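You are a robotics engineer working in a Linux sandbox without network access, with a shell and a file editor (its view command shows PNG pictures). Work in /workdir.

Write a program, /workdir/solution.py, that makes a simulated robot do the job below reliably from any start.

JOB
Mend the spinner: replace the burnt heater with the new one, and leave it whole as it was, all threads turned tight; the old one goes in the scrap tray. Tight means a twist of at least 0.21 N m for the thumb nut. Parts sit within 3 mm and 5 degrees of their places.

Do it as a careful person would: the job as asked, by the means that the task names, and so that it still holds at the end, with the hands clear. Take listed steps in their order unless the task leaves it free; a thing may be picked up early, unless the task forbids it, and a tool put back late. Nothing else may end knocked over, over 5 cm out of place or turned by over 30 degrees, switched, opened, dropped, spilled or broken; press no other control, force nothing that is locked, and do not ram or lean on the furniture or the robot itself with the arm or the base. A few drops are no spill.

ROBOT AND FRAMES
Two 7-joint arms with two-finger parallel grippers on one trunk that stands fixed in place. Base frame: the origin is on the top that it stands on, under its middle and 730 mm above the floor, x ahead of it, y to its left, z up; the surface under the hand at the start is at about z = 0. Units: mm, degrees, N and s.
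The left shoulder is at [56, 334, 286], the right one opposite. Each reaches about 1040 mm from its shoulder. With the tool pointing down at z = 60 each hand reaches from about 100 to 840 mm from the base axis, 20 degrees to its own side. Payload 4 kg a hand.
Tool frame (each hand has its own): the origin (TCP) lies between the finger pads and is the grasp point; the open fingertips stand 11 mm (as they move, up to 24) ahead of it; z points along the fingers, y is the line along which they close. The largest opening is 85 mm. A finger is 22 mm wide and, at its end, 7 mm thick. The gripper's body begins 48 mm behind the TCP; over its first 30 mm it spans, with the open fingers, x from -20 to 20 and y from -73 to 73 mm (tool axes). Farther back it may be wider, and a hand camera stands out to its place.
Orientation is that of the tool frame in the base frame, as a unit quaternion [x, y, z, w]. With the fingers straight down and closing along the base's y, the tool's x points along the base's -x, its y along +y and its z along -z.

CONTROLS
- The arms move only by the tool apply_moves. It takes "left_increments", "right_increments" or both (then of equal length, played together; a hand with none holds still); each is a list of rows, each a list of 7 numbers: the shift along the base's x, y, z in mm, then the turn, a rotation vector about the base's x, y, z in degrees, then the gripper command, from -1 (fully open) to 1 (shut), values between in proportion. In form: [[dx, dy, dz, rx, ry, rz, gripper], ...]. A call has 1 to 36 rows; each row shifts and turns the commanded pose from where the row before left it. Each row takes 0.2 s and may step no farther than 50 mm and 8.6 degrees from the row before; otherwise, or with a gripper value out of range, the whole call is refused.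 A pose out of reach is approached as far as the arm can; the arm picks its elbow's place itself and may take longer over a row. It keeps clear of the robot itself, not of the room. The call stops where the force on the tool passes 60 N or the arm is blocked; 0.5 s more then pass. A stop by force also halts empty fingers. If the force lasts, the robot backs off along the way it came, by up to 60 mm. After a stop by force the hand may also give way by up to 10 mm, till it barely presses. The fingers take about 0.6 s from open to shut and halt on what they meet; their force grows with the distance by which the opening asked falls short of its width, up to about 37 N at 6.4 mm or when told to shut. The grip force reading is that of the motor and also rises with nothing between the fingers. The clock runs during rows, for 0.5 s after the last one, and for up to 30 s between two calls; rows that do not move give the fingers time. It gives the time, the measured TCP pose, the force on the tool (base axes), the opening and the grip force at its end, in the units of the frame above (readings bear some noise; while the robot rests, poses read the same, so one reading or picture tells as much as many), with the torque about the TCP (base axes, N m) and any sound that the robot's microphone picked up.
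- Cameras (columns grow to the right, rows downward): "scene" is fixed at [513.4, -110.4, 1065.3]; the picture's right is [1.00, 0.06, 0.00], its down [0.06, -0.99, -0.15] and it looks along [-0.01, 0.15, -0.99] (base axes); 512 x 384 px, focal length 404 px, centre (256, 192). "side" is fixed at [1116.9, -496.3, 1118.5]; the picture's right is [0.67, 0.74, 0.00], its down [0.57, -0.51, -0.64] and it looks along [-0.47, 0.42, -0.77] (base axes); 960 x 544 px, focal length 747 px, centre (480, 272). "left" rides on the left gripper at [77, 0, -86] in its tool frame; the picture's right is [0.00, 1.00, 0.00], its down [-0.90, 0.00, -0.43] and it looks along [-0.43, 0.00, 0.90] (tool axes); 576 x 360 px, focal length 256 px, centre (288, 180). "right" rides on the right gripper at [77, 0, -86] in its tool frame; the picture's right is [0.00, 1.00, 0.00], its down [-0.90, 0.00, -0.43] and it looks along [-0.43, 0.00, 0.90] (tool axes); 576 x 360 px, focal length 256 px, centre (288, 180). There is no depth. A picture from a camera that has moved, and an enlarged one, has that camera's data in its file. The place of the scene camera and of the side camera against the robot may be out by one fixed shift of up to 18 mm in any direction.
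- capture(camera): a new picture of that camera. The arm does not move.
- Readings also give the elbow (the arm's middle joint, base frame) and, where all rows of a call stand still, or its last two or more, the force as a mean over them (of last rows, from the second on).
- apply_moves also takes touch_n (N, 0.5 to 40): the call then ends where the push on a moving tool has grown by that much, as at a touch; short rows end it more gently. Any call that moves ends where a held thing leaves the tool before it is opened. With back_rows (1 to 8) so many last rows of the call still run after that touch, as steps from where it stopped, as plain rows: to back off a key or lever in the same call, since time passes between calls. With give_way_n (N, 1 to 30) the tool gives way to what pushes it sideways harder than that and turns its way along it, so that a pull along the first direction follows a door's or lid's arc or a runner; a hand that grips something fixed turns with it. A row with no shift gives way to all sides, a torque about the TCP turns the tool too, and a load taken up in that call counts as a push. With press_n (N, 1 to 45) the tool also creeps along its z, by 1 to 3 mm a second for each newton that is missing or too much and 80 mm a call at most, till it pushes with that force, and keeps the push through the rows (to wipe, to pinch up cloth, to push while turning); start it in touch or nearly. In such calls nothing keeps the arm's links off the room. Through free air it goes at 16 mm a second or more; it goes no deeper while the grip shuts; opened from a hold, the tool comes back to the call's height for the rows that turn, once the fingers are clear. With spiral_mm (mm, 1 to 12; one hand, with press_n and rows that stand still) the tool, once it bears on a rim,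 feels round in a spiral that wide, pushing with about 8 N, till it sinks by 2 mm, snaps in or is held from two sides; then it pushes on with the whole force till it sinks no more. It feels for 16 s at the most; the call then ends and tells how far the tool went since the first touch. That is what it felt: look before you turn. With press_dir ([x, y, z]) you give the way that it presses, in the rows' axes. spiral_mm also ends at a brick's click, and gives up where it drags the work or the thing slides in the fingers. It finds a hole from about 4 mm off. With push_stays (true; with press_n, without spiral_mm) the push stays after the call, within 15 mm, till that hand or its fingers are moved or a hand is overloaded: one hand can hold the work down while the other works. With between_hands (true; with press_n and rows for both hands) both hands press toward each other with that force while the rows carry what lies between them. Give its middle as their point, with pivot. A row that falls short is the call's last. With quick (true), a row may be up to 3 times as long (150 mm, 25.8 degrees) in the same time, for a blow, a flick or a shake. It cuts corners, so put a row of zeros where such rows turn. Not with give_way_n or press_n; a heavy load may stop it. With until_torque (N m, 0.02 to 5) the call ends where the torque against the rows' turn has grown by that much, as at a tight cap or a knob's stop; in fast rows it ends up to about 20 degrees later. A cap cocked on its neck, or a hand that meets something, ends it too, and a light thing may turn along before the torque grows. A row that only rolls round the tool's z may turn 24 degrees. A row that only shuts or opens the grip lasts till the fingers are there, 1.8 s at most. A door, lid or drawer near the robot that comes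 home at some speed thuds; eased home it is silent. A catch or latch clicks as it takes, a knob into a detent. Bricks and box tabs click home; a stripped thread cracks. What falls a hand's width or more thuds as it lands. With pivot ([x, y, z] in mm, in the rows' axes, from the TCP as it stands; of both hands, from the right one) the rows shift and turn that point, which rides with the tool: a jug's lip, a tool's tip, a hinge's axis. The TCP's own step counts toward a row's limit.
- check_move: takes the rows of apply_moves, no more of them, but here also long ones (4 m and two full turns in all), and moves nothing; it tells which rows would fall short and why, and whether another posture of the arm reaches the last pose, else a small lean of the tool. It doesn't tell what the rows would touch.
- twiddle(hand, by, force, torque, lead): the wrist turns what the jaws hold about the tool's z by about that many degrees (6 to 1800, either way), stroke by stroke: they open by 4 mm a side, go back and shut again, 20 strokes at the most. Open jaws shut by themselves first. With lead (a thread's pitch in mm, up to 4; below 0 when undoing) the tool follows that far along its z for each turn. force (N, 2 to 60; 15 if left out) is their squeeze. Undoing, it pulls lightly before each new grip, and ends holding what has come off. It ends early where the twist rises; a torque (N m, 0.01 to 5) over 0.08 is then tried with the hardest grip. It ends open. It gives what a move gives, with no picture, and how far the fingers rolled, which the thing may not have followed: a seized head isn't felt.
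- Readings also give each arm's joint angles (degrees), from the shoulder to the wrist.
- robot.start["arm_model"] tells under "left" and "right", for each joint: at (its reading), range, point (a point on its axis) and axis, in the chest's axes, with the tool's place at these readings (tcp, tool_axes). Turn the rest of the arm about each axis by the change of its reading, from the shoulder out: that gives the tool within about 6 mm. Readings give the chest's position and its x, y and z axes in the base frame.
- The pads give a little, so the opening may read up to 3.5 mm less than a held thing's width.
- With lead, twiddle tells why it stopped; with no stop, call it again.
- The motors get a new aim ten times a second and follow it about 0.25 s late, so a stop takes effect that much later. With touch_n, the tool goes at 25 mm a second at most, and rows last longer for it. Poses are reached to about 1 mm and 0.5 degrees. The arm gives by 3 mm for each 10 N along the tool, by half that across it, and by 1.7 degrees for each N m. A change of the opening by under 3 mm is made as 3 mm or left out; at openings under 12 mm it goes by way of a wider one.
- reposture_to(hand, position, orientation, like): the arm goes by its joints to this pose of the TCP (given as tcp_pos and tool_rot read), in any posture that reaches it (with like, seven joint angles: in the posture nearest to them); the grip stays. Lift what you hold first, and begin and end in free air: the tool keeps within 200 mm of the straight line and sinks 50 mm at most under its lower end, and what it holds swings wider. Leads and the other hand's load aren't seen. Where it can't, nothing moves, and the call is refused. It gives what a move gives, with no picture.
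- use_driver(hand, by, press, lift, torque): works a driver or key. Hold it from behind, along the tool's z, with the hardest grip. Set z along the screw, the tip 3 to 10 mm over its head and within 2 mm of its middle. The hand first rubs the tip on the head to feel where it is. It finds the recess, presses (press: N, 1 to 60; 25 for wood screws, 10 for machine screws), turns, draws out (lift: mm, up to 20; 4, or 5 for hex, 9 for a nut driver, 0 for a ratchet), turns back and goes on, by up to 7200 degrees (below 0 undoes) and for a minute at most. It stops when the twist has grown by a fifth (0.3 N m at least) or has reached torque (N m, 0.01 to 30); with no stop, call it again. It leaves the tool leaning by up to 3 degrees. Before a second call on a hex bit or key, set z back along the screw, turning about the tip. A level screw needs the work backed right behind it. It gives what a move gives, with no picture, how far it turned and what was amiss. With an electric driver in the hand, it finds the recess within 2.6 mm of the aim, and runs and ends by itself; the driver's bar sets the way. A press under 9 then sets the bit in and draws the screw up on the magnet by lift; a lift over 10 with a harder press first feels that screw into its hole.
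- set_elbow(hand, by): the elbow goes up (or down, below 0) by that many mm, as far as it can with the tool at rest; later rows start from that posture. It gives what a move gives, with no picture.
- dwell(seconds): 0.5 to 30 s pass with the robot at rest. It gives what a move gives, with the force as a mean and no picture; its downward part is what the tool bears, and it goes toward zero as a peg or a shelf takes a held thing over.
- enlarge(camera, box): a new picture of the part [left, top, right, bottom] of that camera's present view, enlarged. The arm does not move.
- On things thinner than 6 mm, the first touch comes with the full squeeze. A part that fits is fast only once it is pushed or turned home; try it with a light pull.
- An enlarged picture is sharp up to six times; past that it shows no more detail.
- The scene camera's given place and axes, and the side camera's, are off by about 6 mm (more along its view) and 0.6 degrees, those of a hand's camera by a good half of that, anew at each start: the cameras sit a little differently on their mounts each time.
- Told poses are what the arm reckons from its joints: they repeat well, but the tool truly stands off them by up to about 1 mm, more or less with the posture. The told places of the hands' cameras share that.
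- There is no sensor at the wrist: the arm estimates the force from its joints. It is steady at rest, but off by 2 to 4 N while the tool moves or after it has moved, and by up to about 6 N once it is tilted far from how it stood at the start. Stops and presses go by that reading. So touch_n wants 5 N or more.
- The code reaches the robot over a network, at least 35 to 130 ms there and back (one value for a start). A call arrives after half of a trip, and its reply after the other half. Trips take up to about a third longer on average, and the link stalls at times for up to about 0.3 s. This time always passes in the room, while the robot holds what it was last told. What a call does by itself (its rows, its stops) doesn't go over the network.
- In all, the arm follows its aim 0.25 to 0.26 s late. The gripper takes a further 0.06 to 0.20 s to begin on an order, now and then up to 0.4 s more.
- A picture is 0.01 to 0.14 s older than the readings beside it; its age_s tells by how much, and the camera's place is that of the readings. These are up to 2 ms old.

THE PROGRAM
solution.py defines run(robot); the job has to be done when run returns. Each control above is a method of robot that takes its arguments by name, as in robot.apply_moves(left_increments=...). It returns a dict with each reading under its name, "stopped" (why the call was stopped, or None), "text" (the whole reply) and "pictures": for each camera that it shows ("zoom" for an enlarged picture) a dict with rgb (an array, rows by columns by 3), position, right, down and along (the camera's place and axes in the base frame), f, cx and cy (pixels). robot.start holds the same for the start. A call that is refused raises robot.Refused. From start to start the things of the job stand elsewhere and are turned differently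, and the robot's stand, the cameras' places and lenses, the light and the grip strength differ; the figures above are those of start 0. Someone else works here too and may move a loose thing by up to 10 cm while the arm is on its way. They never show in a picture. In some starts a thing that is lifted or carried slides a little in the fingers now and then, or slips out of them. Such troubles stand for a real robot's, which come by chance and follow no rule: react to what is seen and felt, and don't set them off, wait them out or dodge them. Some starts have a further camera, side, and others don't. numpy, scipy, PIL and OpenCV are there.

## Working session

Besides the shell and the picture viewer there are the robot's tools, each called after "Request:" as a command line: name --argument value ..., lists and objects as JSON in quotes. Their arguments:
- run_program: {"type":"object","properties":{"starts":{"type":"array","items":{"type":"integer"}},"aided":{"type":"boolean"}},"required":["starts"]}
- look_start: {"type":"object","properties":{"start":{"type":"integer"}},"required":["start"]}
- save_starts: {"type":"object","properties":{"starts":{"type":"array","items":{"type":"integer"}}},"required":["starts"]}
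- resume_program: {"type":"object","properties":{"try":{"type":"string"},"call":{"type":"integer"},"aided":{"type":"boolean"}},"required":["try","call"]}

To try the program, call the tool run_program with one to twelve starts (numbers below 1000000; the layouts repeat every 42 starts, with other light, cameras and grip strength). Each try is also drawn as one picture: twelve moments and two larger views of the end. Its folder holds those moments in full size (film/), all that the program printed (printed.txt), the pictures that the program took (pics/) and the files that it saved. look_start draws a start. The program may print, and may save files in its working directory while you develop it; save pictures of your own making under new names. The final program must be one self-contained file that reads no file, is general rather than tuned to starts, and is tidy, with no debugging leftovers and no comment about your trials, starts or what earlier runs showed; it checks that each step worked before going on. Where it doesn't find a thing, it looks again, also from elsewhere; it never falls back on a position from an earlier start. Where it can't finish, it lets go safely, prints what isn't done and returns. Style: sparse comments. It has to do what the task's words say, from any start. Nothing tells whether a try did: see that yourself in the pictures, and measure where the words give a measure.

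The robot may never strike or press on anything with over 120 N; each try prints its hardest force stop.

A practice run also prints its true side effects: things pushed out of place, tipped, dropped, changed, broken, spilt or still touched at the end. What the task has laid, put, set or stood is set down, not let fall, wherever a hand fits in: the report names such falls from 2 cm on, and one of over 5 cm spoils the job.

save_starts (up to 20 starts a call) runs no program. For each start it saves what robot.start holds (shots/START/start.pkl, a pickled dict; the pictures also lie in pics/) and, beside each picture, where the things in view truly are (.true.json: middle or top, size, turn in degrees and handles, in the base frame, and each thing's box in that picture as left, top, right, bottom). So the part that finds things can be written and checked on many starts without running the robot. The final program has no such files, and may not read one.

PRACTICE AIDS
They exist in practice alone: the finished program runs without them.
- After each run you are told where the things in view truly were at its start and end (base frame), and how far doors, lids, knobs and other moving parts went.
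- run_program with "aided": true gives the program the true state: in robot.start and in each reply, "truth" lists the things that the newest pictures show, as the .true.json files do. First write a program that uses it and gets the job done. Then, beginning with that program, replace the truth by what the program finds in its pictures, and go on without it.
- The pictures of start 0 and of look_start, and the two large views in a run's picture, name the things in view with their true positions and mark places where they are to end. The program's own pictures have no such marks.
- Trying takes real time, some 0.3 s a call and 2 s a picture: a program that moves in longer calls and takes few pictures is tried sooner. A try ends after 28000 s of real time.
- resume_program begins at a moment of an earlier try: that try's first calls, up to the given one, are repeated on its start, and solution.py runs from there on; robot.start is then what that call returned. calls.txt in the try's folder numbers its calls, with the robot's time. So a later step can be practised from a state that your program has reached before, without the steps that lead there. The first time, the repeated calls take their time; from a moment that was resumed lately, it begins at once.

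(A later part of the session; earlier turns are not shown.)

```bash
cd /workdir && ls && ls dev && cat dev/build.sh && cat dev/p1_vision.py
```

```text
__pycache__
dev
dev_bak1
dev_bak2
dev_bak3
pics
runs
shots
solution.py
start0
a.png
arm0.py
base.py
build.sh
c1.py
cal0.pkl
collect0.py
drops.py
ed.py
exp1.py
hooks.py
lg.sh
m.png
m1.png
m2.png
main.py
mf.py
mont.py
mp.py
ov.py
p1_vision.py
p2_arm.py
p3_job.py
slips.py
sum.py
t1.py
t10.py
t11.py
t12.py
t13.py
t14.py
t15.py
t2.py
t3.py
t4.py
t5.py
t6.py
t7.py
t8.py
t9.py
table.py
vis.py
cd /workdir; cat dev/p1_vision.py dev/p2_arm.py dev/p3_job.py > dev/main.py
if [ "$1" = final ]; then cp dev/main.py solution.py
elif [ "$1" = slips ]; then (cat dev/main.py dev/hooks.py dev/slips.py; echo "SALT, COUNT = $2, $3") > solution.py
else cat dev/main.py dev/hooks.py > solution.py; fi
python3 -m py_compile solution.py && wc -l dev/main.py; python3 -m pyflakes dev/main.py 2>/dev/null
"""Replaces the burnt heater of the floss maker's spinner, working with the right arm and its camera."""
from collections import namedtuple
from dataclasses import dataclass

import cv2
import numpy as np
from scipy.optimize import least_squares
from scipy.signal import fftconvolve
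from scipy.spatial.transform import Rotation as Rot

UP = np.array([0.0, 0.0, 1.0])
LEVEL = Rot.identity()
DOWN = Rot.from_quat([0, 1, 0, 0])

# Lengths in mm. A ring is a circular edge: (radius, height).
BOWL = [(119.4, 58.0), (131.0, 88.2)]
STACK = [(13.15, 122.0), (3.3, 122.0), (29.0, 87.9)]
BOWL_FLOOR, PEDESTAL_RADIUS, SPINDLE_TOP, THREAD_LENGTH, PITCH = 49.0, 32.0, 115.0, 6.0, 1.0
TRAY_FLOOR, TRAY_RIM, TRAY_SIZE = 4.0, 20.0, np.array([130.0, 150.0])
TABLE_MIDDLE = np.array([450.0, -50.0, 0.0])
CAMERA = np.array([77.0, 0.0, -87.0])
CAMERA_AXES = np.array([[0, 1, 0], [-0.9021, 0, -0.4315], [-0.4315, 0, 0.9021]])
MEETING = np.array([380.0, 0.0, 380.0])
CLEAR = 160.0
STROKE = 300.0

# Colours as ranges of hue (degrees), saturation and value.
TRAY_RED = (-16, 12), (70, 255), (35, 255)
TRAY_GREEN = (95, 155), (70, 255), (35, 255)
LID_RED = (-10, 24), (90, 255), (35, 255)
BRASS = (28, 62), (100, 255), (40, 255)
SOOT = (0, 360), (0, 255), (0, 60)
STEEL = (0, 360), (0, 110), (60, 255)


@dataclass(eq=False)
class Face:
    """The upper end of a standing part: its rings, the width that is gripped and the TCP's height over it."""
    rings: list
    width: float
    grasp: float


@dataclass(eq=False)
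class Part:
    """A round part, with its top and, if that looks different, its underside. Its place is the upper face's middle."""
    name: str
    radius: float
    height: float
    seat: float
    colour: tuple
    faces: list
    place: np.ndarray = None
    upside_down: bool = False

    @property
    def face(self):
        return self.faces[self.upside_down]


@dataclass(eq=False)
class Tray:
    """Its place is the middle of its floor."""
    name: str
    colour: tuple
    place: np.ndarray = None


Sight = namedtuple("Sight", "view face place turn")


class Trouble(Exception):
    pass


class Slipped(Trouble):
    pass


def wrap(angle):
    return (angle + 180) % 360 - 180


def heading(angle):
    return np.array([np.cos(np.radians(angle)), np.sin(np.radians(angle)), 0.0])


def at_height(point, z):
    return np.array([point[0], point[1], z], float)


def apart(a, b):
    return np.hypot(a[0] - b[0], a[1] - b[1])


def attitude(yaw, pitch=0.0):
    """The tool pointing down, turned about the vertical and then about the line on which the jaws close."""
    return Rot.from_euler("z", yaw, degrees=True) * DOWN * Rot.from_euler("y", pitch, degrees=True)


TILTS = [Rot.from_rotvec(tilt * heading(a), degrees=True) for tilt in (12, 24, 36) for a in range(0, 360, 30)]


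def tilt_of(turn):
    return np.degrees(np.arccos(np.clip(turn.apply(UP)[2], -1, 1)))


def has_colour(rgb, colour):
    (h0, h1), (s0, s1), (v0, v1) = colour
    h, s, v = cv2.cvtColor(rgb, cv2.COLOR_RGB2HSV).astype(int).transpose(2, 0, 1)
    return ((2 * h - h0) % 360 <= h1 - h0) & (s >= s0) & (s <= s1) & (v >= v0) & (v <= v1)


class View:
    """A picture and its camera. The mount corrects the told pose: a shift and a turn in the camera's axes."""

    def __init__(self, picture, mount=np.zeros(6), shift=np.zeros(3)):
        self.rgb = np.ascontiguousarray(picture["rgb"], np.uint8)
        self.lab = cv2.cvtColor(self.rgb, cv2.COLOR_RGB2LAB).astype(np.float32)
        self.told_place = np.array(picture["position"], float)
        self.told_axes = np.array([picture[k] for k in ("right", "down", "along")], float)
        self.f, self.centre = picture["f"], np.array([picture["cx"], picture["cy"]]) - 0.5
        self.correct(mount, shift)

    def correct(self, mount, shift):
        self.place = self.told_place + mount[:3] @ self.told_axes - shift
        self.axes = Rot.from_rotvec(mount[3:], degrees=True).as_matrix() @ self.told_axes
        self.tool_rot = Rot.from_matrix(self.told_axes.T @ CAMERA_AXES)
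        self.tool_pos = self.told_place - self.tool_rot.apply(CAMERA) - shift

    def project(self, points):
        c = (points - self.place) @ self.axes.T
        return self.f * c[..., :2] / np.maximum(c[..., 2:], 1.0) + self.centre

    def pixel_size(self, point):
        return max((point - self.place) @ self.axes[2], 30.0) / self.f

    def sample(self, image, uv):
        u, v = np.clip(uv, -9, 9999).astype(np.float32).transpose(2, 0, 1)
        inside = (u > 1) & (v > 1) & (u < image.shape[1] - 2) & (v < image.shape[0] - 2)
        return cv2.remap(image, u, v, cv2.INTER_LINEAR, borderMode=cv2.BORDER_REPLICATE), inside

    def plan(self, image, middle, cells, step, turn=LEVEL):
        """The picture laid out on a plane through middle; the first index runs along the plane's x."""
        k = np.arange(-cells, cells + 1) * step
        x, y, _ = turn.as_matrix().T
        blur = max(0.5 * step / self.pixel_size(middle), 0.5)
        grid = middle + k[:, None, None] * x + k[:, None] * y
        return self.sample(cv2.GaussianBlur(image, (0, 0), blur), self.project(grid))


def match_rings(view, rings, guess, reach, turn=LEVEL, colour=None):
    """Where, within reach of guess and in its plane, the picture's edges follow the rings best, and how well."""
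    step = max(max(r for r, _ in rings) / 45, 0.6, reach / 250)
    n = int(reach / step) + 1
    score, tint = 0, 1
    for radius, height in rings:
        m = int(radius / step) + 3
        k = np.arange(-m, m + 1)
        w = (k[:, None] + 1j * k) * step
        middle = guess + turn.apply(height * UP)
        plan, inside = view.plan(view.lab, middle, n + m, step, turn)
        g = cv2.Sobel(plan, -1, 0, 1) + 1j * cv2.Sobel(plan, -1, 1, 0)
        field = (g * g).sum(-1) / ((abs(g) ** 2).sum(-1) + 25.0 ** 2) * inside
        band = np.exp(-((abs(w) - radius) / step) ** 2)
        score = score + fftconvolve(field, band / band.sum() * np.exp(-2j * np.angle(w)), "valid").real
        if colour and radius == rings[0][0]:
            face = (abs(w) < radius - 0.5) & (abs(w) > rings[1][0] + 0.5)
            painted = has_colour(view.plan(view.rgb, middle, n + m, step, turn)[0], colour)
            tint = 0.3 + 0.7 * fftconvolve(painted, face / face.sum(), "valid")
    score = score * tint / len(rings)
    i, j = np.unravel_index(score.argmax(), score.shape)
    return guess + turn.apply([i - n, j - n, 0]) * step, score[i, j]


def match_pose(view, rings, guess, reach, heights, turns=(LEVEL,), colour=None):
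    """The best match over several heights above guess and several tilts: its place, score and tilt."""
    return max(((*match_rings(view, rings, guess + h * UP, reach, turn, colour), turn)
                for h in heights for turn in turns), key=lambda found: found[1])


def ring_points(rings, place, turn, phase=0.0):
    a = np.arange(72) * np.pi / 36 + phase
    return place + turn.apply(np.vstack([np.c_[r * np.cos(a), r * np.sin(a), np.full(len(a), h)] for r, h in rings]))


def find_edges(view, rings, place, turn, window):
    """For each point of the rings: the nearest clear edge, the direction across it, and a weight."""
    size = view.pixel_size(place + turn.apply(rings[0][1] * UP))
    uv = view.project(ring_points(rings, place, turn))
    along = view.project(ring_points(rings, place, turn, 0.01)) - uv
    along /= np.linalg.norm(along, axis=1, keepdims=True) + 1e-9
    across = along[:, ::-1] * [1, -1]
    half = max(window / size, 2.0)
    s = np.arange(-np.ceil(2 * half) - 2, np.ceil(2 * half) + 3) / 2
    strips = [view.sample(view.lab, (uv + t * along)[:, None] + s[:, None] * across[:, None]) for t in (-1.5, 0, 1.5)]
    profile = sum(p for p, _ in strips) / 3
    slope = np.linalg.norm(profile[:, 3:] - profile[:, :-3], axis=-1)
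    s = (s[3:] + s[:-3]) / 2
    peak = np.zeros_like(slope)
    peak[:, 1:-1] = (slope[:, 1:-1] >= slope[:, :-2]) & (slope[:, 1:-1] >= slope[:, 2:])
    merit = peak * np.sqrt(slope) * np.exp(-0.5 * (s / half) ** 2)
    i = np.clip(merit.argmax(1), 1, len(s) - 2)
    a, b, c = (slope[np.arange(len(i)), i + k] for k in (-1, 0, 1))
    offset = s[i] + 0.25 * np.clip((a - c) / np.minimum(a - 2 * b + c, -1e-6), -1, 1)
    weight = (merit.max(1) > 0) * strips[1][1].all(1) * np.clip(b / 4 - 1, 0, 1)
    return uv + offset[:, None] * across, across * size, weight


def misfit(view, rings, place, turn, edges):
    points, across, weight = edges
    return ((view.project(ring_points(rings, place, turn)) - points) * across).sum(1) * weight


def fit_rings(view, rings, place, turn=LEVEL, free=2, windows=(2.0, 1.0, 0.5)):
    """Refines the first free ones of x, y, z and the two tilts; also gives the share of the rings that was seen."""
    def pose(values):
        p = np.r_[values, np.zeros(6 - free)]
        return place + p[:3], Rot.from_rotvec(p[3:], degrees=True) * turn

    values = np.zeros(free)
    slack = max(0.3, 0.6 * view.pixel_size(place + rings[0][1] * UP))
    for window in windows:
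        edges = find_edges(view, rings, *pose(values), window)
        values = least_squares(lambda v: np.r_[misfit(view, rings, *pose(v), edges), 0.03 * v], values,
                               loss="cauchy", f_scale=max(slack, window / 3), max_nfev=20).x
    seen = (edges[2] > 0.5) & (abs(misfit(view, rings, *pose(values), edges)) < slack)
    return *pose(values), seen.mean()


def fit_in_depth(view, rings, guess, reach, heights):
    """The best fit of level rings whose height is uncertain: the place and the share that was seen."""
    starts = [match_rings(view, rings, guess + h * UP, reach)[0] for h in heights]
    fits = [fit_rings(view, rings, start, free=3, windows=(3, 1.5, 0.8)) for start in starts]
    place, _, seen = max(fits, key=lambda fit: fit[2])
    return place, seen


def triangulate(sights):
    """The point nearest to the lines from the cameras through the places that they saw."""
    across = [np.eye(3) - np.outer(d, d) / (d @ d) for d in (sight.place - sight.view.place for sight in sights)]
    return np.linalg.solve(sum(across), sum(a @ sight.place for a, sight in zip(across, sights)))


def find_tray(view, colour, guess, reach):
    """The middle of the floor of the tray of that colour near guess, and how much it is shaped like a tray."""
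    step = max(reach / 250, 1.5)
    n = int(reach / step)
    plan, inside = view.plan(view.rgb, at_height(guess, TRAY_RIM), n, step)
    mask = cv2.morphologyEx((has_colour(plan, colour) & inside).astype(np.uint8), cv2.MORPH_CLOSE, np.ones((3, 3)))
    best = guess, 0.0
    for outline in cv2.findContours(mask, cv2.RETR_EXTERNAL, cv2.CHAIN_APPROX_SIMPLE)[0]:
        (j, i), sides, _ = cv2.minAreaRect(outline)
        sides = np.maximum(np.sort(sides) * step, 1)
        filled = cv2.contourArea(cv2.convexHull(outline)) * step ** 2 / sides.prod()
        score = filled * np.minimum(sides / TRAY_SIZE, TRAY_SIZE / sides).prod()
        if score > best[1]:
            best = at_height(guess[:2] + (np.array([i, j]) - n) * step, TRAY_FLOOR), score
    return best


def find_patch(view, part, machine):
    """The part as a patch in the bowl: its middle and, if it stands on edge, the way of its axis. None if absent."""
    def disc(size):
        return cv2.getStructuringElement(cv2.MORPH_ELLIPSE, (size, size))

    n, middle = 125, at_height(machine, BOWL_FLOOR + part.radius)
    floor = np.zeros(view.rgb.shape[:2], np.uint8)
    cv2.fillConvexPoly(floor, view.project(ring_points([(116, BOWL[0][1])], machine, LEVEL)).astype(np.int32), 1)
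    plan = view.plan(view.rgb, middle, n, 1.0)[0]
    mask = has_colour(plan, part.colour) * view.plan(floor, middle, n, 1.0)[0]
    if part.colour is STEEL:
        # The bowl is of steel as well, but has no edges beside the pedestal's.
        grey = cv2.cvtColor(plan, cv2.COLOR_RGB2GRAY)
        mask = cv2.erode(mask, disc(5)) * (cv2.morphologyEx(grey, cv2.MORPH_GRADIENT, disc(3)) > 0.1 * grey)
        cv2.circle(mask, (n, n), int(PEDESTAL_RADIUS), 0, -1)
    mask = cv2.morphologyEx(cv2.morphologyEx(mask, cv2.MORPH_CLOSE, disc(5)), cv2.MORPH_OPEN, disc(3))
    for outline in sorted(cv2.findContours(mask, cv2.RETR_EXTERNAL, cv2.CHAIN_APPROX_SIMPLE)[0], key=cv2.contourArea)[::-1]:
        corners = cv2.boxPoints(cv2.minAreaRect(outline))[:, ::-1] - n
        short, long = sorted(np.diff(corners[:3], axis=0), key=np.linalg.norm)
        breadth, length = np.linalg.norm([short, long], axis=1)
        if 1.4 < length / part.radius < 2.7 and breadth > 0.6 * part.height:
            axis = at_height(short / breadth, 0) if breadth < 0.78 * length else None
            return middle + at_height(corners.mean(0), 0), axis
    return None


def calibrate(sights, shift):
    """The camera's mount, the spindle's place and the worst disagreement, from (view, rings, place) of the machine."""
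    def errors(x):
        for view, _, _ in sights:
            view.correct(x[:6], shift)
        misses = [misfit(v, rings, at_height(x[6:], 0), LEVEL, e) for (v, rings, _), e in zip(sights, edges)]
        return np.concatenate([*misses, x[:3] * 0.1, x[3:6] * 0.7])

    edges = [find_edges(view, rings, place, LEVEL, 1.0) for view, rings, place in sights]
    x = np.r_[np.zeros(6), np.mean([place[:2] for _, _, place in sights], axis=0)]
    for scale, window in ((4.0, None), (1.0, 2.0), (0.5, 0.8), (0.25, None)):
        x = least_squares(errors, x, loss="cauchy", f_scale=scale, x_scale="jac", max_nfev=30).x
        errors(x)
        if window:
            edges = [find_edges(view, rings, at_height(x[6:], 0), LEVEL, window) for view, rings, _ in sights]
    spindle = at_height(x[6:], 0)
    again = [fit_rings(view, rings, spindle) for view, rings, _ in sights]
    return x[:6], spindle, max(apart(place, spindle) if seen > 0.3 else np.inf for place, _, seen in again)
```

```bash
cd /workdir && cat dev/p2_arm.py
```

```text
class Arm:
    """Keeps the commanded pose of one arm, so that it can be sent to places rather than by steps."""

    def __init__(self, robot, hand):
        self.robot, self.hand, self.reading = robot, hand, robot.start
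        self.shoulder = at_height(robot.start["arm_model"][hand]["point"][0], robot.start["chest position"][2])
        self.grip = 1 - min(self.read("gripper_width"), 85) / 42.5
        self.holding = False
        self.sync()

    def read(self, name):
        return np.array(self.reading[f"{self.hand}_{name}"], float)

    def sync(self):
        self.pos, self.rot = self.read("tcp_pos"), Rot.from_quat(self.read("tool_rot"))
        x, y, z = self.rot.as_matrix().T
        joints = self.read("joint angles")
        rough = self.facing(self.pos, joints[6])
        self.yaw = rough + wrap(np.degrees(np.arctan2(-y[0], y[1])) - rough)
        self.pitch = np.degrees(np.arctan2(x[2], -z[2]))

    def bearing(self, point):
        return np.degrees(np.arctan2(point[1] - self.shoulder[1], point[0] - self.shoulder[0]))

    def facing(self, point, wrist=0.0):
        """The yaw at that point with the last joint at about wrist; at 0 the camera is on the far side."""
        return self.bearing(point) - 180 + wrist

    def pitch_for(self, *points):
        """The least pitch that brings the wrist within the arm's reach at all these points."""
        for pitch in sorted(range(-24, 45, 2), key=abs):
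            s, c = 309 * np.sin(np.radians(pitch)), 309 * np.cos(np.radians(pitch))
            if all(255 < np.hypot(apart(p, self.shoulder) - s, p[2] + c - self.shoulder[2]) < 712 for p in points):
                return pitch
        return 44 if apart(points[0], self.shoulder) > 500 else 0

    def move(self, pos=None, yaw=None, pitch=None, step=40.0, turn=8.4, **how):
        """Goes there in a straight line; False if it was stopped or fell short."""
        start = np.r_[self.pos, self.yaw, self.pitch]
        goal = np.r_[self.pos if pos is None else pos, self.yaw if yaw is None else yaw,
                     self.pitch if pitch is None else pitch]
        way = goal - start
        count = int(np.ceil(max(1, np.linalg.norm(way[:3]) / step, np.hypot(*way[3:]) / turn)))
        for first in range(0, count, 36):
            rows = []
            for k in range(first, min(first + 36, count)):
                aim = start + way * (k + 1) / count
                # Rows count in tenths, so each one makes up for the rounding of the one before.
                shift = np.round(aim[:3] - self.pos, 1)
                spin = (attitude(*aim[3:]) * self.rot.inv()).as_rotvec(degrees=True) * (yaw is not None)
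                spin = np.round(spin * min(1, 8.5 / (np.linalg.norm(spin) + 1e-9)), 1)
                self.pos, self.rot = self.pos + shift, Rot.from_rotvec(spin, degrees=True) * self.rot
                rows.append([*shift.tolist(), *spin.tolist(), float(self.grip)])
            self.yaw, self.pitch = aim[3:]
            self.reading = self.robot.apply_moves(**{f"{self.hand}_increments": rows}, **how)
            miss = self.read("tcp_pos") - self.pos
            askew = np.degrees((Rot.from_quat(self.read("tool_rot")) * self.rot.inv()).magnitude())
            free = np.linalg.norm(self.read("contact_force")) < 5
            if self.reading["stopped"] or "press_n" in how or free and (np.linalg.norm(miss) > 4 or askew > 3):
                self.sync()
                return False
            if free and way.any():
                self.pos = self.pos + 0.25 * miss
        return True

    def jaws(self, width):
        self.grip = float(np.clip(1 - width / 42.5, -1, 1))
        self.move()
        return float(self.read("gripper_width"))

    def settle(self):
        self.reading = self.robot.dwell(seconds=0.5)

    def reposture(self, pos, rot, like):
        self.reading = self.robot.reposture_to(
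            hand=self.hand, position=pos.tolist(), orientation=rot.as_quat().tolist(), like=[float(a) for a in like])
        self.sync()

    def stand_over(self, point):
        """Goes there with the elbow up and the last joint in the middle of its range."""
        self.reposture(point, attitude(self.facing(point)), [self.bearing(point), 30, 0, 70, 0, 80, 0])

    def stand_aside(self):
        self.stand_over(np.array([290.0, 1.4 * self.shoulder[1], 420.0]))
```

```bash
cd /workdir && cat dev/p3_job.py
```

```text
class Job:
    def __init__(self, robot):
        self.robot, self.arm, self.left = robot, Arm(robot, "right"), Arm(robot, "left")
        self.mount, self.shift = np.zeros(6), np.zeros(3)
        self.machine = self.held = self.as_taken = self.in_hand = None
        self.threaded = True
        self.scrap, self.spares = Tray("scrap tray", TRAY_RED), Tray("spares tray", TRAY_GREEN)
        self.nut = Part("thumb nut", 13.8, 17.0, 122.0, BRASS, [
            Face([(13.15, 0.0), (3.3, 0.0)], 27.5, 9.0), Face([(9.07, 0.0), (3.2, 0.0), (13.8, -5.1)], 27.5, 9.0)])
        self.lid = Part("lid", 29.0, 26.0, 105.0, LID_RED, [
            Face([(16.0, 0.0), (3.57, 0.0), (29.0, -17.0)], 34.0, 9.0),
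            Face([(22.4, 0.0), (3.5, 0.0), (28.9, -4.5)], 57.0, 1.0)])
        heater = [Face([(28.0, -0.5), (24.3, 0.0), (23.5, -1.0), (23.5, -25.2)], 55.5, 0.0)]
        self.old = Part("burnt heater", 28.0, 26.0, 84.0, SOOT, heater)
        self.new = Part("new heater", 28.0, 26.0, 84.0, STEEL, heater)
        self.parts = [self.nut, self.lid, self.old, self.new]

    # Looking

    def snap(self, point=None, span=0.0):
        """A picture from the hand: the whole view, or enlarged to span mm around a point."""
        self.arm.settle()
        if point is None:
            return View(self.robot.capture(camera="right")["pictures"]["right"], self.mount, self.shift)
        c = CAMERA_AXES @ (self.arm.rot.inv().apply(point - self.arm.pos) - CAMERA) - self.mount[:3]
        half = np.clip(128 * span / c[2], 30, 180) * np.array([1.6, 1.0])
        middle = np.clip([288, 180] + 256 * c[:2] / c[2], half, [576, 360] - half)
        box = [int(v) for v in (*(middle - half), *(middle + half))]
        return View(self.robot.enlarge(camera="right", box=box)["pictures"]["zoom"], self.mount, self.shift)

    def room_views(self):
        names = [name for name in ("scene", "side") if name in self.robot.start["pictures"]]
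        return [View(self.robot.capture(camera=name)["pictures"][name]) for name in names]

    def sweep(self):
        """Pictures of the whole bench: from the fixed cameras, then from the hand at several places."""
        yield from self.room_views()
        for angle, distance in ((35, 430), (70, 480), (100, 480), (0, 380), (-30, 330)):
            spot = at_height(self.arm.shoulder + distance * heading(angle), 400)
            self.go(spot, self.arm.facing(spot), clear=400)
            yield self.snap()
        yield from self.room_views()

    def find_machine(self):
        def guesses():
            views = [View(picture) for picture in self.robot.start["pictures"].values()]
            yield max((match_rings(view, BOWL, TABLE_MIDDLE, 550) for view in views), key=lambda found: found[1])
            for view in self.sweep():
                yield match_rings(view, BOWL, TABLE_MIDDLE, 550)

        for place, score in guesses():
            if score > 0.4 and 150 < apart(place, self.arm.shoulder) < 720:
                spot = at_height(place, 400)
                try:
                    self.arm.stand_over(spot)
                except self.robot.Refused:
                    self.go(spot, self.arm.facing(spot), clear=400)
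                place, score, _ = match_pose(self.snap(), BOWL, place, 160, (-12, 0, 12))
                if score > 0.5:
                    self.machine = at_height(place, 0)
                    return
        raise Trouble("the floss maker was not found")

    def calibrate_camera(self):
        """Views the spindle from several sides and heights, which tells how the camera really sits."""
        for attempt in range(3):
            sights, shifts = [], []
            for z, wrist, aside in ((380, 0, 0), (330, 110, 60), (280, -110, 60), (170, -110, 0), (170, 110, 0), (170, 0, 0)):
                yaw = self.arm.facing(self.machine, wrist + 25 * attempt)
                self.go(at_height(self.machine + aside * heading(self.arm.bearing(self.machine)), z), yaw)
                view = self.snap()
                shifts.append(view.tool_pos + self.shift - self.arm.read("tcp_pos"))
                place, _, _ = match_pose(view, BOWL, self.machine, 130, (-12, 0, 12))
                place, seen = fit_in_depth(view, BOWL, at_height(place, 0), 30, range(-20, 21, 4))
                if seen < 0.4:
                    continue
                if apart(place, self.machine) > 30:
                    self.machine, sights = at_height(place, 0), []
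                sights.append((view, BOWL, place))
                if not aside and z < 200:
                    view = self.snap(place + 105 * UP, 90)
                    top, seen = fit_in_depth(view, STACK, place, 12, (-3, 0, 3))
                    if seen > 0.5:
                        sights.append((view, STACK, top))
            if len(sights) >= 7:
                shift = np.mean(shifts, axis=0)
                mount, spindle, worst = calibrate(sights, shift)
                if worst < 2.0:
                    self.mount, self.shift, self.machine = mount, shift, spindle
                    return [view for view, rings, _ in sights if rings is BOWL]
        raise Trouble("the spinner could not be seen clearly")

    def search_tray(self, tray, views):
        def best_of(views):
            return max((find_tray(view, tray.colour, TABLE_MIDDLE, 600) for view in views), key=lambda found: found[1])

        best = best_of(views)
        if best[1] < 0.7:
            for view in self.sweep():
                best = max(best, best_of([view]), key=lambda found: found[1])
                if best[1] > 0.7:
                    break
        if best[1] < 0.4:
            raise Trouble(f"the {tray.name} was not found")
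        tray.place = best[0]

    def survey(self):
        self.left.move(at_height(self.left.pos, 420))
        self.arm.move(at_height(self.arm.pos, 420))
        self.left.move(np.array([290.0, 490.0, 420.0]))
        self.arm.jaws(85)
        self.find_machine()
        views = self.calibrate_camera() + self.room_views()
        for part in (self.nut, self.lid, self.old):
            part.place = at_height(self.machine, part.seat)
        for tray in (self.scrap, self.spares):
            self.search_tray(tray, views)
        self.new.place = self.spares.place + self.new.height * UP

    def see_machine(self):
        """Measures the machine's place anew from over it; what lies in the bowl goes along with it."""
        for z, wrist in ((CLEAR, None), (CLEAR, None), (260, 0), (CLEAR, 40), (360, -40), (CLEAR, 0), (CLEAR, -40)):
            if wrist is not None or apart(self.arm.pos, self.machine) > 30 or self.arm.pos[2] < z - 10:
                yaw = self.arm.yaw if wrist is None else self.arm.facing(self.machine, wrist)
                self.go(at_height(self.machine, z), yaw, self.arm.pitch)
            view = self.snap()
            place, score = match_rings(view, BOWL, self.machine, 130)
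            place, _, seen = fit_rings(view, BOWL, place, windows=(3, 1.5, 0.7))
            if score > 0.3 and seen > 0.3:
                moved = place - self.machine
                for part in self.parts:
                    if part.place is not None and apart(part.place, self.machine) < BOWL[0][0]:
                        part.place = part.place + moved
                self.machine = place
                if z == CLEAR and apart(self.arm.pos, place) < 30:
                    return
        raise Trouble("the floss maker was lost from view")

    def overlook(self, point, distance):
        """Goes where neither the fingers nor a held part hide what lies around that point."""
        yaw = self.arm.facing(point)
        pitch = self.arm.pitch_for(at_height(point, CLEAR))
        self.go(point - attitude(yaw, pitch).apply([40, 0, distance]), yaw, pitch)

    def see_tray(self, tray):
        for attempt in range(6):
            if attempt == 3:
                self.search_tray(tray, self.room_views())
            self.overlook(tray.place, 280 + 25 * (attempt % 3))
            place, score = find_tray(self.snap(), tray.colour, tray.place, 230)
            if score > 0.25:
                tray.place = place
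            if score > 0.78 - 0.03 * attempt:
                return
        raise Trouble(f"the {tray.name} was lost from view")

    def resting_heights(self, part, point):
        """The heights that the part's top can have when it stands at that point."""
        distance = apart(point, self.machine)
        if distance < 8:
            return [part.seat] + [part.seat + THREAD_LENGTH] * (part is self.nut)
        if distance < BOWL[0][0]:
            return [BOWL_FLOOR + part.height]
        return [TRAY_FLOOR + part.height, part.height]

    def sight(self, part, guess, turn, aside):
        """One close look at the part, from over it or from that far aside; None if it is not there."""
        yaw, pitch = self.approach(part, guess, turn)
        spot, side = guess - attitude(yaw, pitch).apply(52 * UP), heading(yaw + 90)
        if aside:
            inward = 1 if side @ (self.machine - guess) > 0 else -1
            spot = at_height(spot + aside * inward * side, max(spot[2] + 20, CLEAR))
        self.go(spot, yaw, pitch)
        view = self.snap(guess - 5 * UP, 2 * part.radius + 56)
        best, merit = None, 0.14
        for heights, turns, enough in (([0], [turn], 0.35), (range(-12, 37, 6), [LEVEL], 0.26), (range(-8, 33, 8), TILTS, 0)):
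            for face in part.faces:
                place, score, lean = match_pose(view, face.rings, guess, 24, heights, turns, part.colour)
                place, lean, seen = fit_rings(view, face.rings, place, lean, 5, (2.5, 1.5, 0.8, 0.5))
                if score * seen > merit and seen > 0.32:
                    best, merit = Sight(view, face, place, lean), score * seen
            if merit > enough:
                break
        return best

    def measure(self, part, guess):
        """Finds the part's place and side from two close looks, and gives its tilt; None if it is not there."""
        sights, turn = [], LEVEL
        for aside in (100, 0, -100):
            sight = self.sight(part, guess, turn, aside) if len(sights) < 2 and (sights or aside >= 0) else None
            if sight:
                sights.append(sight)
                guess, turn = sight.place, sight.turn
        if len(sights) < 2 or sights[0].face is not sights[1].face:
            return None
        place = triangulate(sights)
        heights = self.resting_heights(part, place)
        if max(np.linalg.norm(place - sight.place) for sight in sights) > 12 or place[2] < min(heights) - 5:
            return None
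        part.upside_down = sights[0].face is not part.faces[0]
        z = min(heights, key=lambda h: abs(h - place[2]))
        if abs(z - place[2]) < 2.2 and min(tilt_of(sight.turn) for sight in sights) < 5:
            view = min((sight.view for sight in sights), key=lambda view: np.linalg.norm(view.place - place))
            place, turn, _ = fit_rings(view, part.face.rings, at_height(place, z), windows=(1.5, 0.8, 0.5))
        part.place = place
        return turn

    def candidates(self, part, view, around, reach):
        found = []
        for z in {BOWL_FLOOR + part.height, TRAY_FLOOR + part.height, part.seat}:
            for face in part.faces:
                place, score = match_rings(view, face.rings, at_height(around, z), reach, colour=part.colour)
                if score > 0.25 and min(abs(h - z) for h in self.resting_heights(part, place)) < 1:
                    found.append((score, place))
        return [place for _, place in sorted(found, key=lambda f: -f[0])[:3]]

    def search_bowl(self, part):
        """Yields where the part may lie in the bowl, after toppling it if it stands on edge."""
        self.see_machine()
        for attempt in range(5):
            floor = at_height(self.machine, BOWL_FLOOR)
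            self.overlook(floor, 300)
            view = self.snap(floor, 280)
            middle, axis = find_patch(view, part, self.machine) or (None, None)
            if part.colour is STEEL:
                place, score, _ = match_pose(view, part.face.rings, floor + part.height * UP, 95, (4, 12), TILTS, STEEL)
                if score > 0.4:
                    yield place
            if axis is None:
                break
            self.topple(part, middle, axis, attempt)
        if middle is not None:
            yield at_height(middle, self.resting_heights(part, middle)[0])

    def locate(self, part, doubtful=False):
        """Finds the part, where it was last or else in wider and wider views, and gives its tilt."""
        def guesses():
            if not doubtful:
                yield part.place
            if apart(part.place, self.machine) < 200:
                yield from self.search_bowl(part)
            if doubtful:
                yield part.place
            for z, wrist, reach in ((230, 0, 150), (330, 90, 250), (330, -90, 250)):
                spot = at_height(part.place, z)
                pitch = self.arm.pitch_for(spot)
                self.go(spot, self.arm.facing(spot, 0 if pitch else wrist), pitch)
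                yield from self.candidates(part, self.snap(), part.place, reach)
            yield from self.search_bowl(part)
            for view in self.sweep():
                yield from self.candidates(part, view, TABLE_MIDDLE, 450)

        self.arm.jaws(85)
        for guess in guesses():
            turn = self.measure(part, guess)
            if turn is not None:
                return turn
        raise Trouble(f"the {part.name} was not found")

    def see_in_hand(self):
        """Measures how the held part sits in the fingers: its place in the tool's frame and the pitch that levels it."""
        part, (offset, pitch) = self.held, self.as_taken
        view = self.snap(self.arm.pos + self.arm.rot.apply(offset + 5 * UP), 2 * part.radius + 40)
        taken = view.tool_pos + view.tool_rot.apply(offset)
        best, merit = None, 0.3
        for extra in (0, 12, -12, 25, -25):
            turn = view.tool_rot * attitude(0, pitch + extra).inv()
            for drop in range(-3, 19, 3):
                place, _ = match_rings(view, part.face.rings, taken - drop * UP, 8, turn)
                place, lean, seen = fit_rings(view, part.face.rings, place, turn, free=5)
                # Of two like fits, a slide downward is the likelier one.
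                score = seen - 0.02 * (apart(place, taken) + max(place[2] - taken[2], 0))
                if score > merit and abs(view.tool_rot.inv().apply(place - taken)[1]) < 3:
                    best, merit = (place, lean), score
            if merit > 0.5:
                break
        if not best:
            return False
        axis = (view.tool_rot.inv() * best[1]).apply(UP)
        level = np.degrees(np.arctan2(axis[0], -axis[2]))
        self.in_hand = view.tool_rot.inv().apply(best[0] - view.tool_pos), pitch if abs(level - pitch) < 3 else level
        return True

    # Moving

    def check_grip(self):
        if self.held and abs(self.arm.read("gripper_width") - self.held.face.width) > 4:
< truncated lines 290-362 >
... that point and moves them sideways."""
        start = tip - attitude(yaw, pitch).apply(24 * UP)
        self.arm.jaws(0)
        self.go(start + 35 * UP, yaw, pitch)
        self.step(start, step=5, touch_n=8)
        self.step(self.arm.pos + 2 * UP + distance * way, step=5, touch_n=10)
        self.step(self.arm.pos - 6 * way)
        self.step(self.arm.pos + 50 * UP)
        self.arm.jaws(85)

    def centre_in_tray(self, heater):
        """Slides a heater by its bore away from its tray's walls; False if there is no need."""
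        tray = min((self.scrap, self.spares), key=lambda tray: apart(tray.place, heater.place))
        if apart(heater.place, tray.place) < 14 or apart(heater.place, self.machine) < BOWL[0][0]:
            return False
        self.see_tray(tray)
        distance = apart(heater.place, tray.place)
        if not 14 < distance < 50:
            return False
        middle = at_height(tray.place, heater.place[2])
        yaw, pitch = self.approach(heater, middle)
        bore = heater.place + attitude(yaw, pitch).apply(13 * UP)
        self.push(bore, (middle - heater.place) / distance, distance + 12, yaw, pitch)
        heater.place = middle
        return True

    def topple(self, part, middle, axis, attempt):
        """Pushes over a part that stands on edge: first toward where there is more room, then the other way."""
        ways = sorted((axis, -axis), key=lambda way: -self.room_at(part, middle + 1.3 * part.radius * way))
        way, lead = ways[attempt % 2], part.height / 2 + 16
        z = BOWL_FLOOR + 1.6 * part.radius if apart(middle, self.machine) > PEDESTAL_RADIUS else SPINDLE_TOP + 2
        facing = self.arm.facing(middle)
        yaw = facing + wrap(2 * (np.degrees(np.arctan2(way[1], way[0])) + 90 - facing)) / 2
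        self.push(at_height(middle - lead * way, z), way, lead + 0.8 * part.radius, yaw, 0)

    def take(self, part, turn, yaw, pitch):
        """Grips the part where it was found and lifts it."""
        top = part.place + (UP - turn.apply(UP)) * part.height / 2
        grasp = top + (part.face.grasp - 14) * UP - attitude(yaw, pitch).apply(14 * UP)
        self.arm.jaws(part.face.width + 18)
        self.go(grasp + 40 * UP, yaw, pitch)
        if self.step(grasp, step=5, touch_n=8) and self.hold(part, top):
            if self.step(grasp + 45 * UP, step=5, touch_n=14):
                return True
            self.step(grasp, step=5, touch_n=6)
            self.release()
        self.step(at_height(self.arm.pos, max(self.arm.pos[2], grasp[2] + 50)))
        return False

    def turn_over(self, part):
        """Passes a part that is held upside down to the left hand, which stands it upright in the bowl."""
        right, left, top = self.arm, self.left, part.faces[0]
        self.see_in_hand()
        offset, pitch = self.in_hand
        self.step(at_height(right.pos, MEETING[2]))
        across = attitude(-90, pitch + 90)
        right.reposture(MEETING - across.apply(offset), across, right.read("joint angles"))
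        self.check_grip()
        grasp = MEETING + (part.height + top.grasp) * heading(90)
        left.jaws(top.width + 16)
        left.reposture(grasp + 90 * heading(90), Rot.from_euler("x", 90, degrees=True), [-5, 30, 0, 90, -90, 90, 0])
        passed = left.move(grasp, step=5, touch_n=8) and abs(left.jaws(0) - top.width) < 3
        empty = right if passed else left
        empty.jaws(85)
        empty.move(empty.pos - empty.rot.apply(90 * UP), step=15)
        empty.stand_aside()
        if passed:
            self.arm, self.in_hand, part.upside_down = left, (top.grasp * UP, 0), False
        try:
            self.arm.stand_over(at_height(self.machine, MEETING[2]))
            self.set_down(*self.parking(part))
        finally:
            if passed:
                self.withdraw()
                left.stand_aside()
            self.arm = right

    def pick(self, part, pitch=0):
        """Takes the part, upright and level; with that pitch if it stands in its tray or on the spindle."""
        tried, doubtful = [], False
        for _ in range(10):
            turn = self.locate(part, doubtful)
            leans, doubtful = tilt_of(turn) > 8, False
            if part in (self.old, self.new) and not leans and self.centre_in_tray(part):
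                continue
            loose = 8 < apart(part.place, self.machine) < BOWL[0][0] and abs(pitch) > 10
            pose = self.approach(part, part.place, turn, 0 if loose else pitch, tried[1:])
            if not self.take(part, turn, *pose):
                tried, doubtful = tried + [pose[0]], True
            elif leans:
                self.set_down(*self.parking(part))
            elif part.upside_down:
                self.turn_over(part)
            if self.held:
                return
        raise Trouble(f"the {part.name} could not be picked up")

    def pose_for(self, top, yaw):
        """The TCP, yaw and pitch that hold the part level with the middle of its top there."""
        offset, pitch = self.in_hand
        return top - attitude(yaw, pitch).apply(offset), yaw, pitch

    def lower(self, top):
        """Lowers the held part till it touches; tells how far above that place it stands."""
        self.step(*self.pose_for(top - 8 * UP, self.arm.yaw), step=5, touch_n=6)
        return self.height_over(top)

    def height_over(self, top):
        return (self.arm.read("tcp_pos") + self.arm.rot.apply(self.in_hand[0]) - top)[2]

    def set_down(self, floor, yaw):
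        """Stands the held part on that point; False if something is in the way."""
        part, (offset, pitch) = self.held, self.in_hand
        top = floor + part.height * UP
        self.in_hand = offset, self.arm.pitch_for(top, at_height(top, CLEAR)) or np.clip(pitch, -10, 20)
        self.go(*self.pose_for(top + 45 * UP, yaw))
        if self.lower(top) < -6:
            self.lower(top - 8 * UP)
        if self.height_over(top) > 35:
            self.step(self.arm.pos + 40 * UP)
            self.in_hand = offset, pitch
            return False
        self.release()
        part.place = at_height(part.place, top[2])
        return True

    def parking(self, part):
        """A free spot on the bowl's floor that is easy to reach, and the yaw for it."""
        liked, distance = (48, 76) if part is self.nut else (-32, 72)

        def spot(wrist):
            return at_height(self.machine + distance * heading(self.arm.bearing(self.machine) + wrist), BOWL_FLOOR)

        def cost(wrist):
            crowded = max(part.radius + 25 - self.room_at(part, spot(wrist)), 0)
            strained = abs(self.arm.pitch_for(spot(wrist) + part.height * UP, at_height(spot(wrist), CLEAR)))
            return abs(wrist - liked) + 30 * crowded + 20 * strained

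        wrist = min(range(-152, 153, 8), key=cost)
        return spot(wrist), self.arm.facing(self.machine, wrist)

    def fit_on(self, top):
        """Slides the held part down the spindle till its top is at that height."""
        part = self.held
        for attempt in range(4):
            yaw = self.arm.facing(self.machine)
            self.go(at_height(self.machine, CLEAR), yaw, self.in_hand[1])
            self.see_machine()
            if not self.see_in_hand():
                return False
            self.step(*self.pose_for(at_height(self.machine, SPINDLE_TOP + 5 + part.height), yaw), step=10)
            if part is self.new:
                self.step(*self.pose_for(at_height(self.machine, top + 14), yaw), step=5, touch_n=6)
            seat = at_height(self.machine, top)
            gap = self.lower(seat)
            if gap > 2 and attempt:
                self.step(press_n=8, spiral_mm=4, press_dir=[0, 0, -1])
                self.step(self.arm.pos - (self.height_over(seat) + 8) * UP, step=5, touch_n=6)
                gap = self.height_over(seat)
            if abs(gap) < 2 + 1.5 * attempt:
                self.release()
                return True
            self.step(at_height(self.arm.pos, CLEAR), step=5, touch_n=14)
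        return False

    # The steps of the job

    def retry(self, action, *args):
        for _ in range(6):
            try:
                if action(*args):
                    return
            except Slipped as slip:
                print(slip)
                self.robot.dwell(seconds=2)
        raise Trouble("it did not work after several tries")

    def grip_nut(self, top, wrist):
        """Shuts the fingers on the nut on the spindle, at the start of a stroke; if it is not there, looks again."""
        arm, grasp = self.arm, at_height(self.machine, top + self.nut.face.grasp)
        yaw = arm.facing(self.machine, wrist)
        arm.jaws(self.nut.face.width + 14)
        if np.linalg.norm(arm.pos - grasp) > 6:
            self.go(grasp + 32 * UP, yaw)
            there = arm.move(grasp, step=5, touch_n=8)
        else:
            there = arm.move(grasp, yaw, 0)
        if there and abs(arm.jaws(0) - self.nut.face.width) < 2:
            return True
        arm.jaws(85)
        arm.move(at_height(arm.pos, CLEAR))
        self.see_machine()
        return False

    def unscrew(self):
        arm, nut, risen = self.arm, self.nut, 0.0
        self.see_machine()
        for _ in range(16):
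            if not self.grip_nut(nut.seat + min(risen, THREAD_LENGTH), -STROKE / 2):
                continue
            rise = PITCH * STROKE / 360
            risen += rise
            pull = 2.0 if risen > THREAD_LENGTH + 2 * rise else 0.0
            arm.move(arm.pos + (rise + pull) * UP, arm.yaw + STROKE)
            if risen > THREAD_LENGTH:
                back, nut.place = arm.pos, at_height(self.machine, nut.seat + THREAD_LENGTH)
                lifted = arm.move(back + 12 * UP, step=2, touch_n=9)
                if lifted or arm.read("gripper_width") < nut.face.width - 4:
                    self.threaded = False
                    self.hold(nut, nut.place + 12 * UP)
                    return
                arm.move(back - pull * UP, touch_n=12)
        raise Trouble("the thumb nut did not come off")

    def park(self, part):
        if not self.held:
            self.pick(part)
        self.see_machine()
        return self.set_down(*self.parking(part))

    def is_scrapped(self):
        self.see_tray(self.scrap)
        top = self.scrap.place + self.old.height * UP
        place, score = match_rings(self.snap(top, 170), self.old.face.rings, top, 50, colour=SOOT)
        if score > 0.3:
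            self.old.place = place
            if apart(place, top) < 25:
                return True
        return tilt_of(self.locate(self.old)) < 6 and apart(self.old.place, top) < 60

    def scrap_old(self):
        tray, old = self.scrap, self.old
        self.see_tray(tray)
        if not self.held:
            self.pick(old, self.arm.pitch_for(at_height(tray.place, CLEAR), at_height(self.machine, old.seat)))
        return self.set_down(tray.place, self.arm.facing(tray.place)) and self.is_scrapped()

    def is_seated(self, part, top):
        part.place = at_height(self.machine, top)
        turn = self.locate(part)
        upright = tilt_of(turn) < 4 and not part.upside_down
        return upright and apart(part.place, self.machine) < 2.5 and abs(part.place[2] - top) < 1

    def assemble(self, part):
        top = part.seat + THREAD_LENGTH * (part is self.nut)
        if not self.held:
            self.pick(part, self.arm.pitch_for(at_height(self.machine, top + part.face.grasp)))
        if self.fit_on(top):
            return self.is_seated(part, top)
        if self.set_down(*self.parking(part)) and part is self.lid and not self.is_seated(self.new, self.new.seat):
            self.retry(self.assemble, self.new)
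        return False

    def is_tight(self):
        """Turns on in small steps. Only a tight nut both resists and makes the fingers ride up on its corners."""
        arm = self.arm
        base, least, twist, rode = arm.read("moment")[2], np.inf, 0.0, 0.0
        for _ in range(14):
            arm.move(yaw=arm.yaw - 4, turn=2)
            least = min(least, arm.read("gripper_width"))
            rode = max(rode, arm.read("gripper_width") - least)
            twist = max(twist, arm.read("moment")[2] - base)
            if twist > 0.27 and rode > 0.5:
                return True
        return False

    def tighten(self):
        arm, nut, sunk = self.arm, self.nut, 0.0
        for _ in range(20):
            if not self.grip_nut(nut.seat + max(THREAD_LENGTH - sunk, 0), STROKE / 2):
                continue
            if sunk > THREAD_LENGTH and self.is_tight():
                return True
            start, yaw = arm.yaw, arm.facing(self.machine, -STROKE / 2)
            drop = np.clip(THREAD_LENGTH - sunk, 0, PITCH * (start - yaw) / 360)
            limit = {"until_torque": 0.35} if sunk + drop > THREAD_LENGTH - 0.3 else {}
            if not arm.move(arm.pos - (drop + 0.5 * (sunk == 0)) * UP, yaw, **limit):
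                sunk = max(sunk, THREAD_LENGTH)
            sunk += max(PITCH * (start - arm.yaw) / 360, 0.01)
        return False

    def fasten(self):
        if self.threaded:
            self.unscrew()
        if not self.assemble(self.nut):
            return False
        self.threaded = True
        tight = self.tighten()
        self.arm.jaws(self.nut.face.width + 16)
        self.arm.move(self.arm.pos + 40 * UP)
        return tight and self.is_seated(self.nut, self.nut.seat)

    def withdraw(self):
        """Sets down what is still held and takes the hand clear."""
        try:
            if self.held:
                self.set_down(*self.parking(self.held))
        except Slipped as slip:
            print(slip)
        if self.held:
            self.step(self.arm.pos - self.arm.pos[2] * UP, step=5, touch_n=6)
            self.release()
        self.arm.jaws(85)
        self.arm.move(at_height(self.arm.pos, max(self.arm.pos[2], 220)))


def run(robot):
    job = Job(robot)
    steps = [
        ("find the machine and the trays", job.survey),
        ("undo the thumb nut", job.unscrew),
        ("put the thumb nut aside", lambda: job.retry(job.park, job.nut)),
        ("take the lid off", lambda: job.retry(job.park, job.lid)),
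        ("put the burnt heater in the scrap tray", lambda: job.retry(job.scrap_old)),
        ("fit the new heater", lambda: job.retry(job.assemble, job.new)),
        ("put the lid on", lambda: job.retry(job.assemble, job.lid)),
        ("screw the thumb nut tight", lambda: job.retry(job.fasten)),
        ("check the scrap tray", lambda: job.is_scrapped() or job.retry(job.scrap_old)),
    ]
    for number, (_, action) in enumerate(steps):
        try:
            action()
        except (Trouble, robot.Refused) as trouble:
            print(f"Stopped: {trouble}. Not done: {'; '.join(name for name, _ in steps[number:])}.")
            break
    else:
        print("The spinner is mended.")
    job.withdraw()
```

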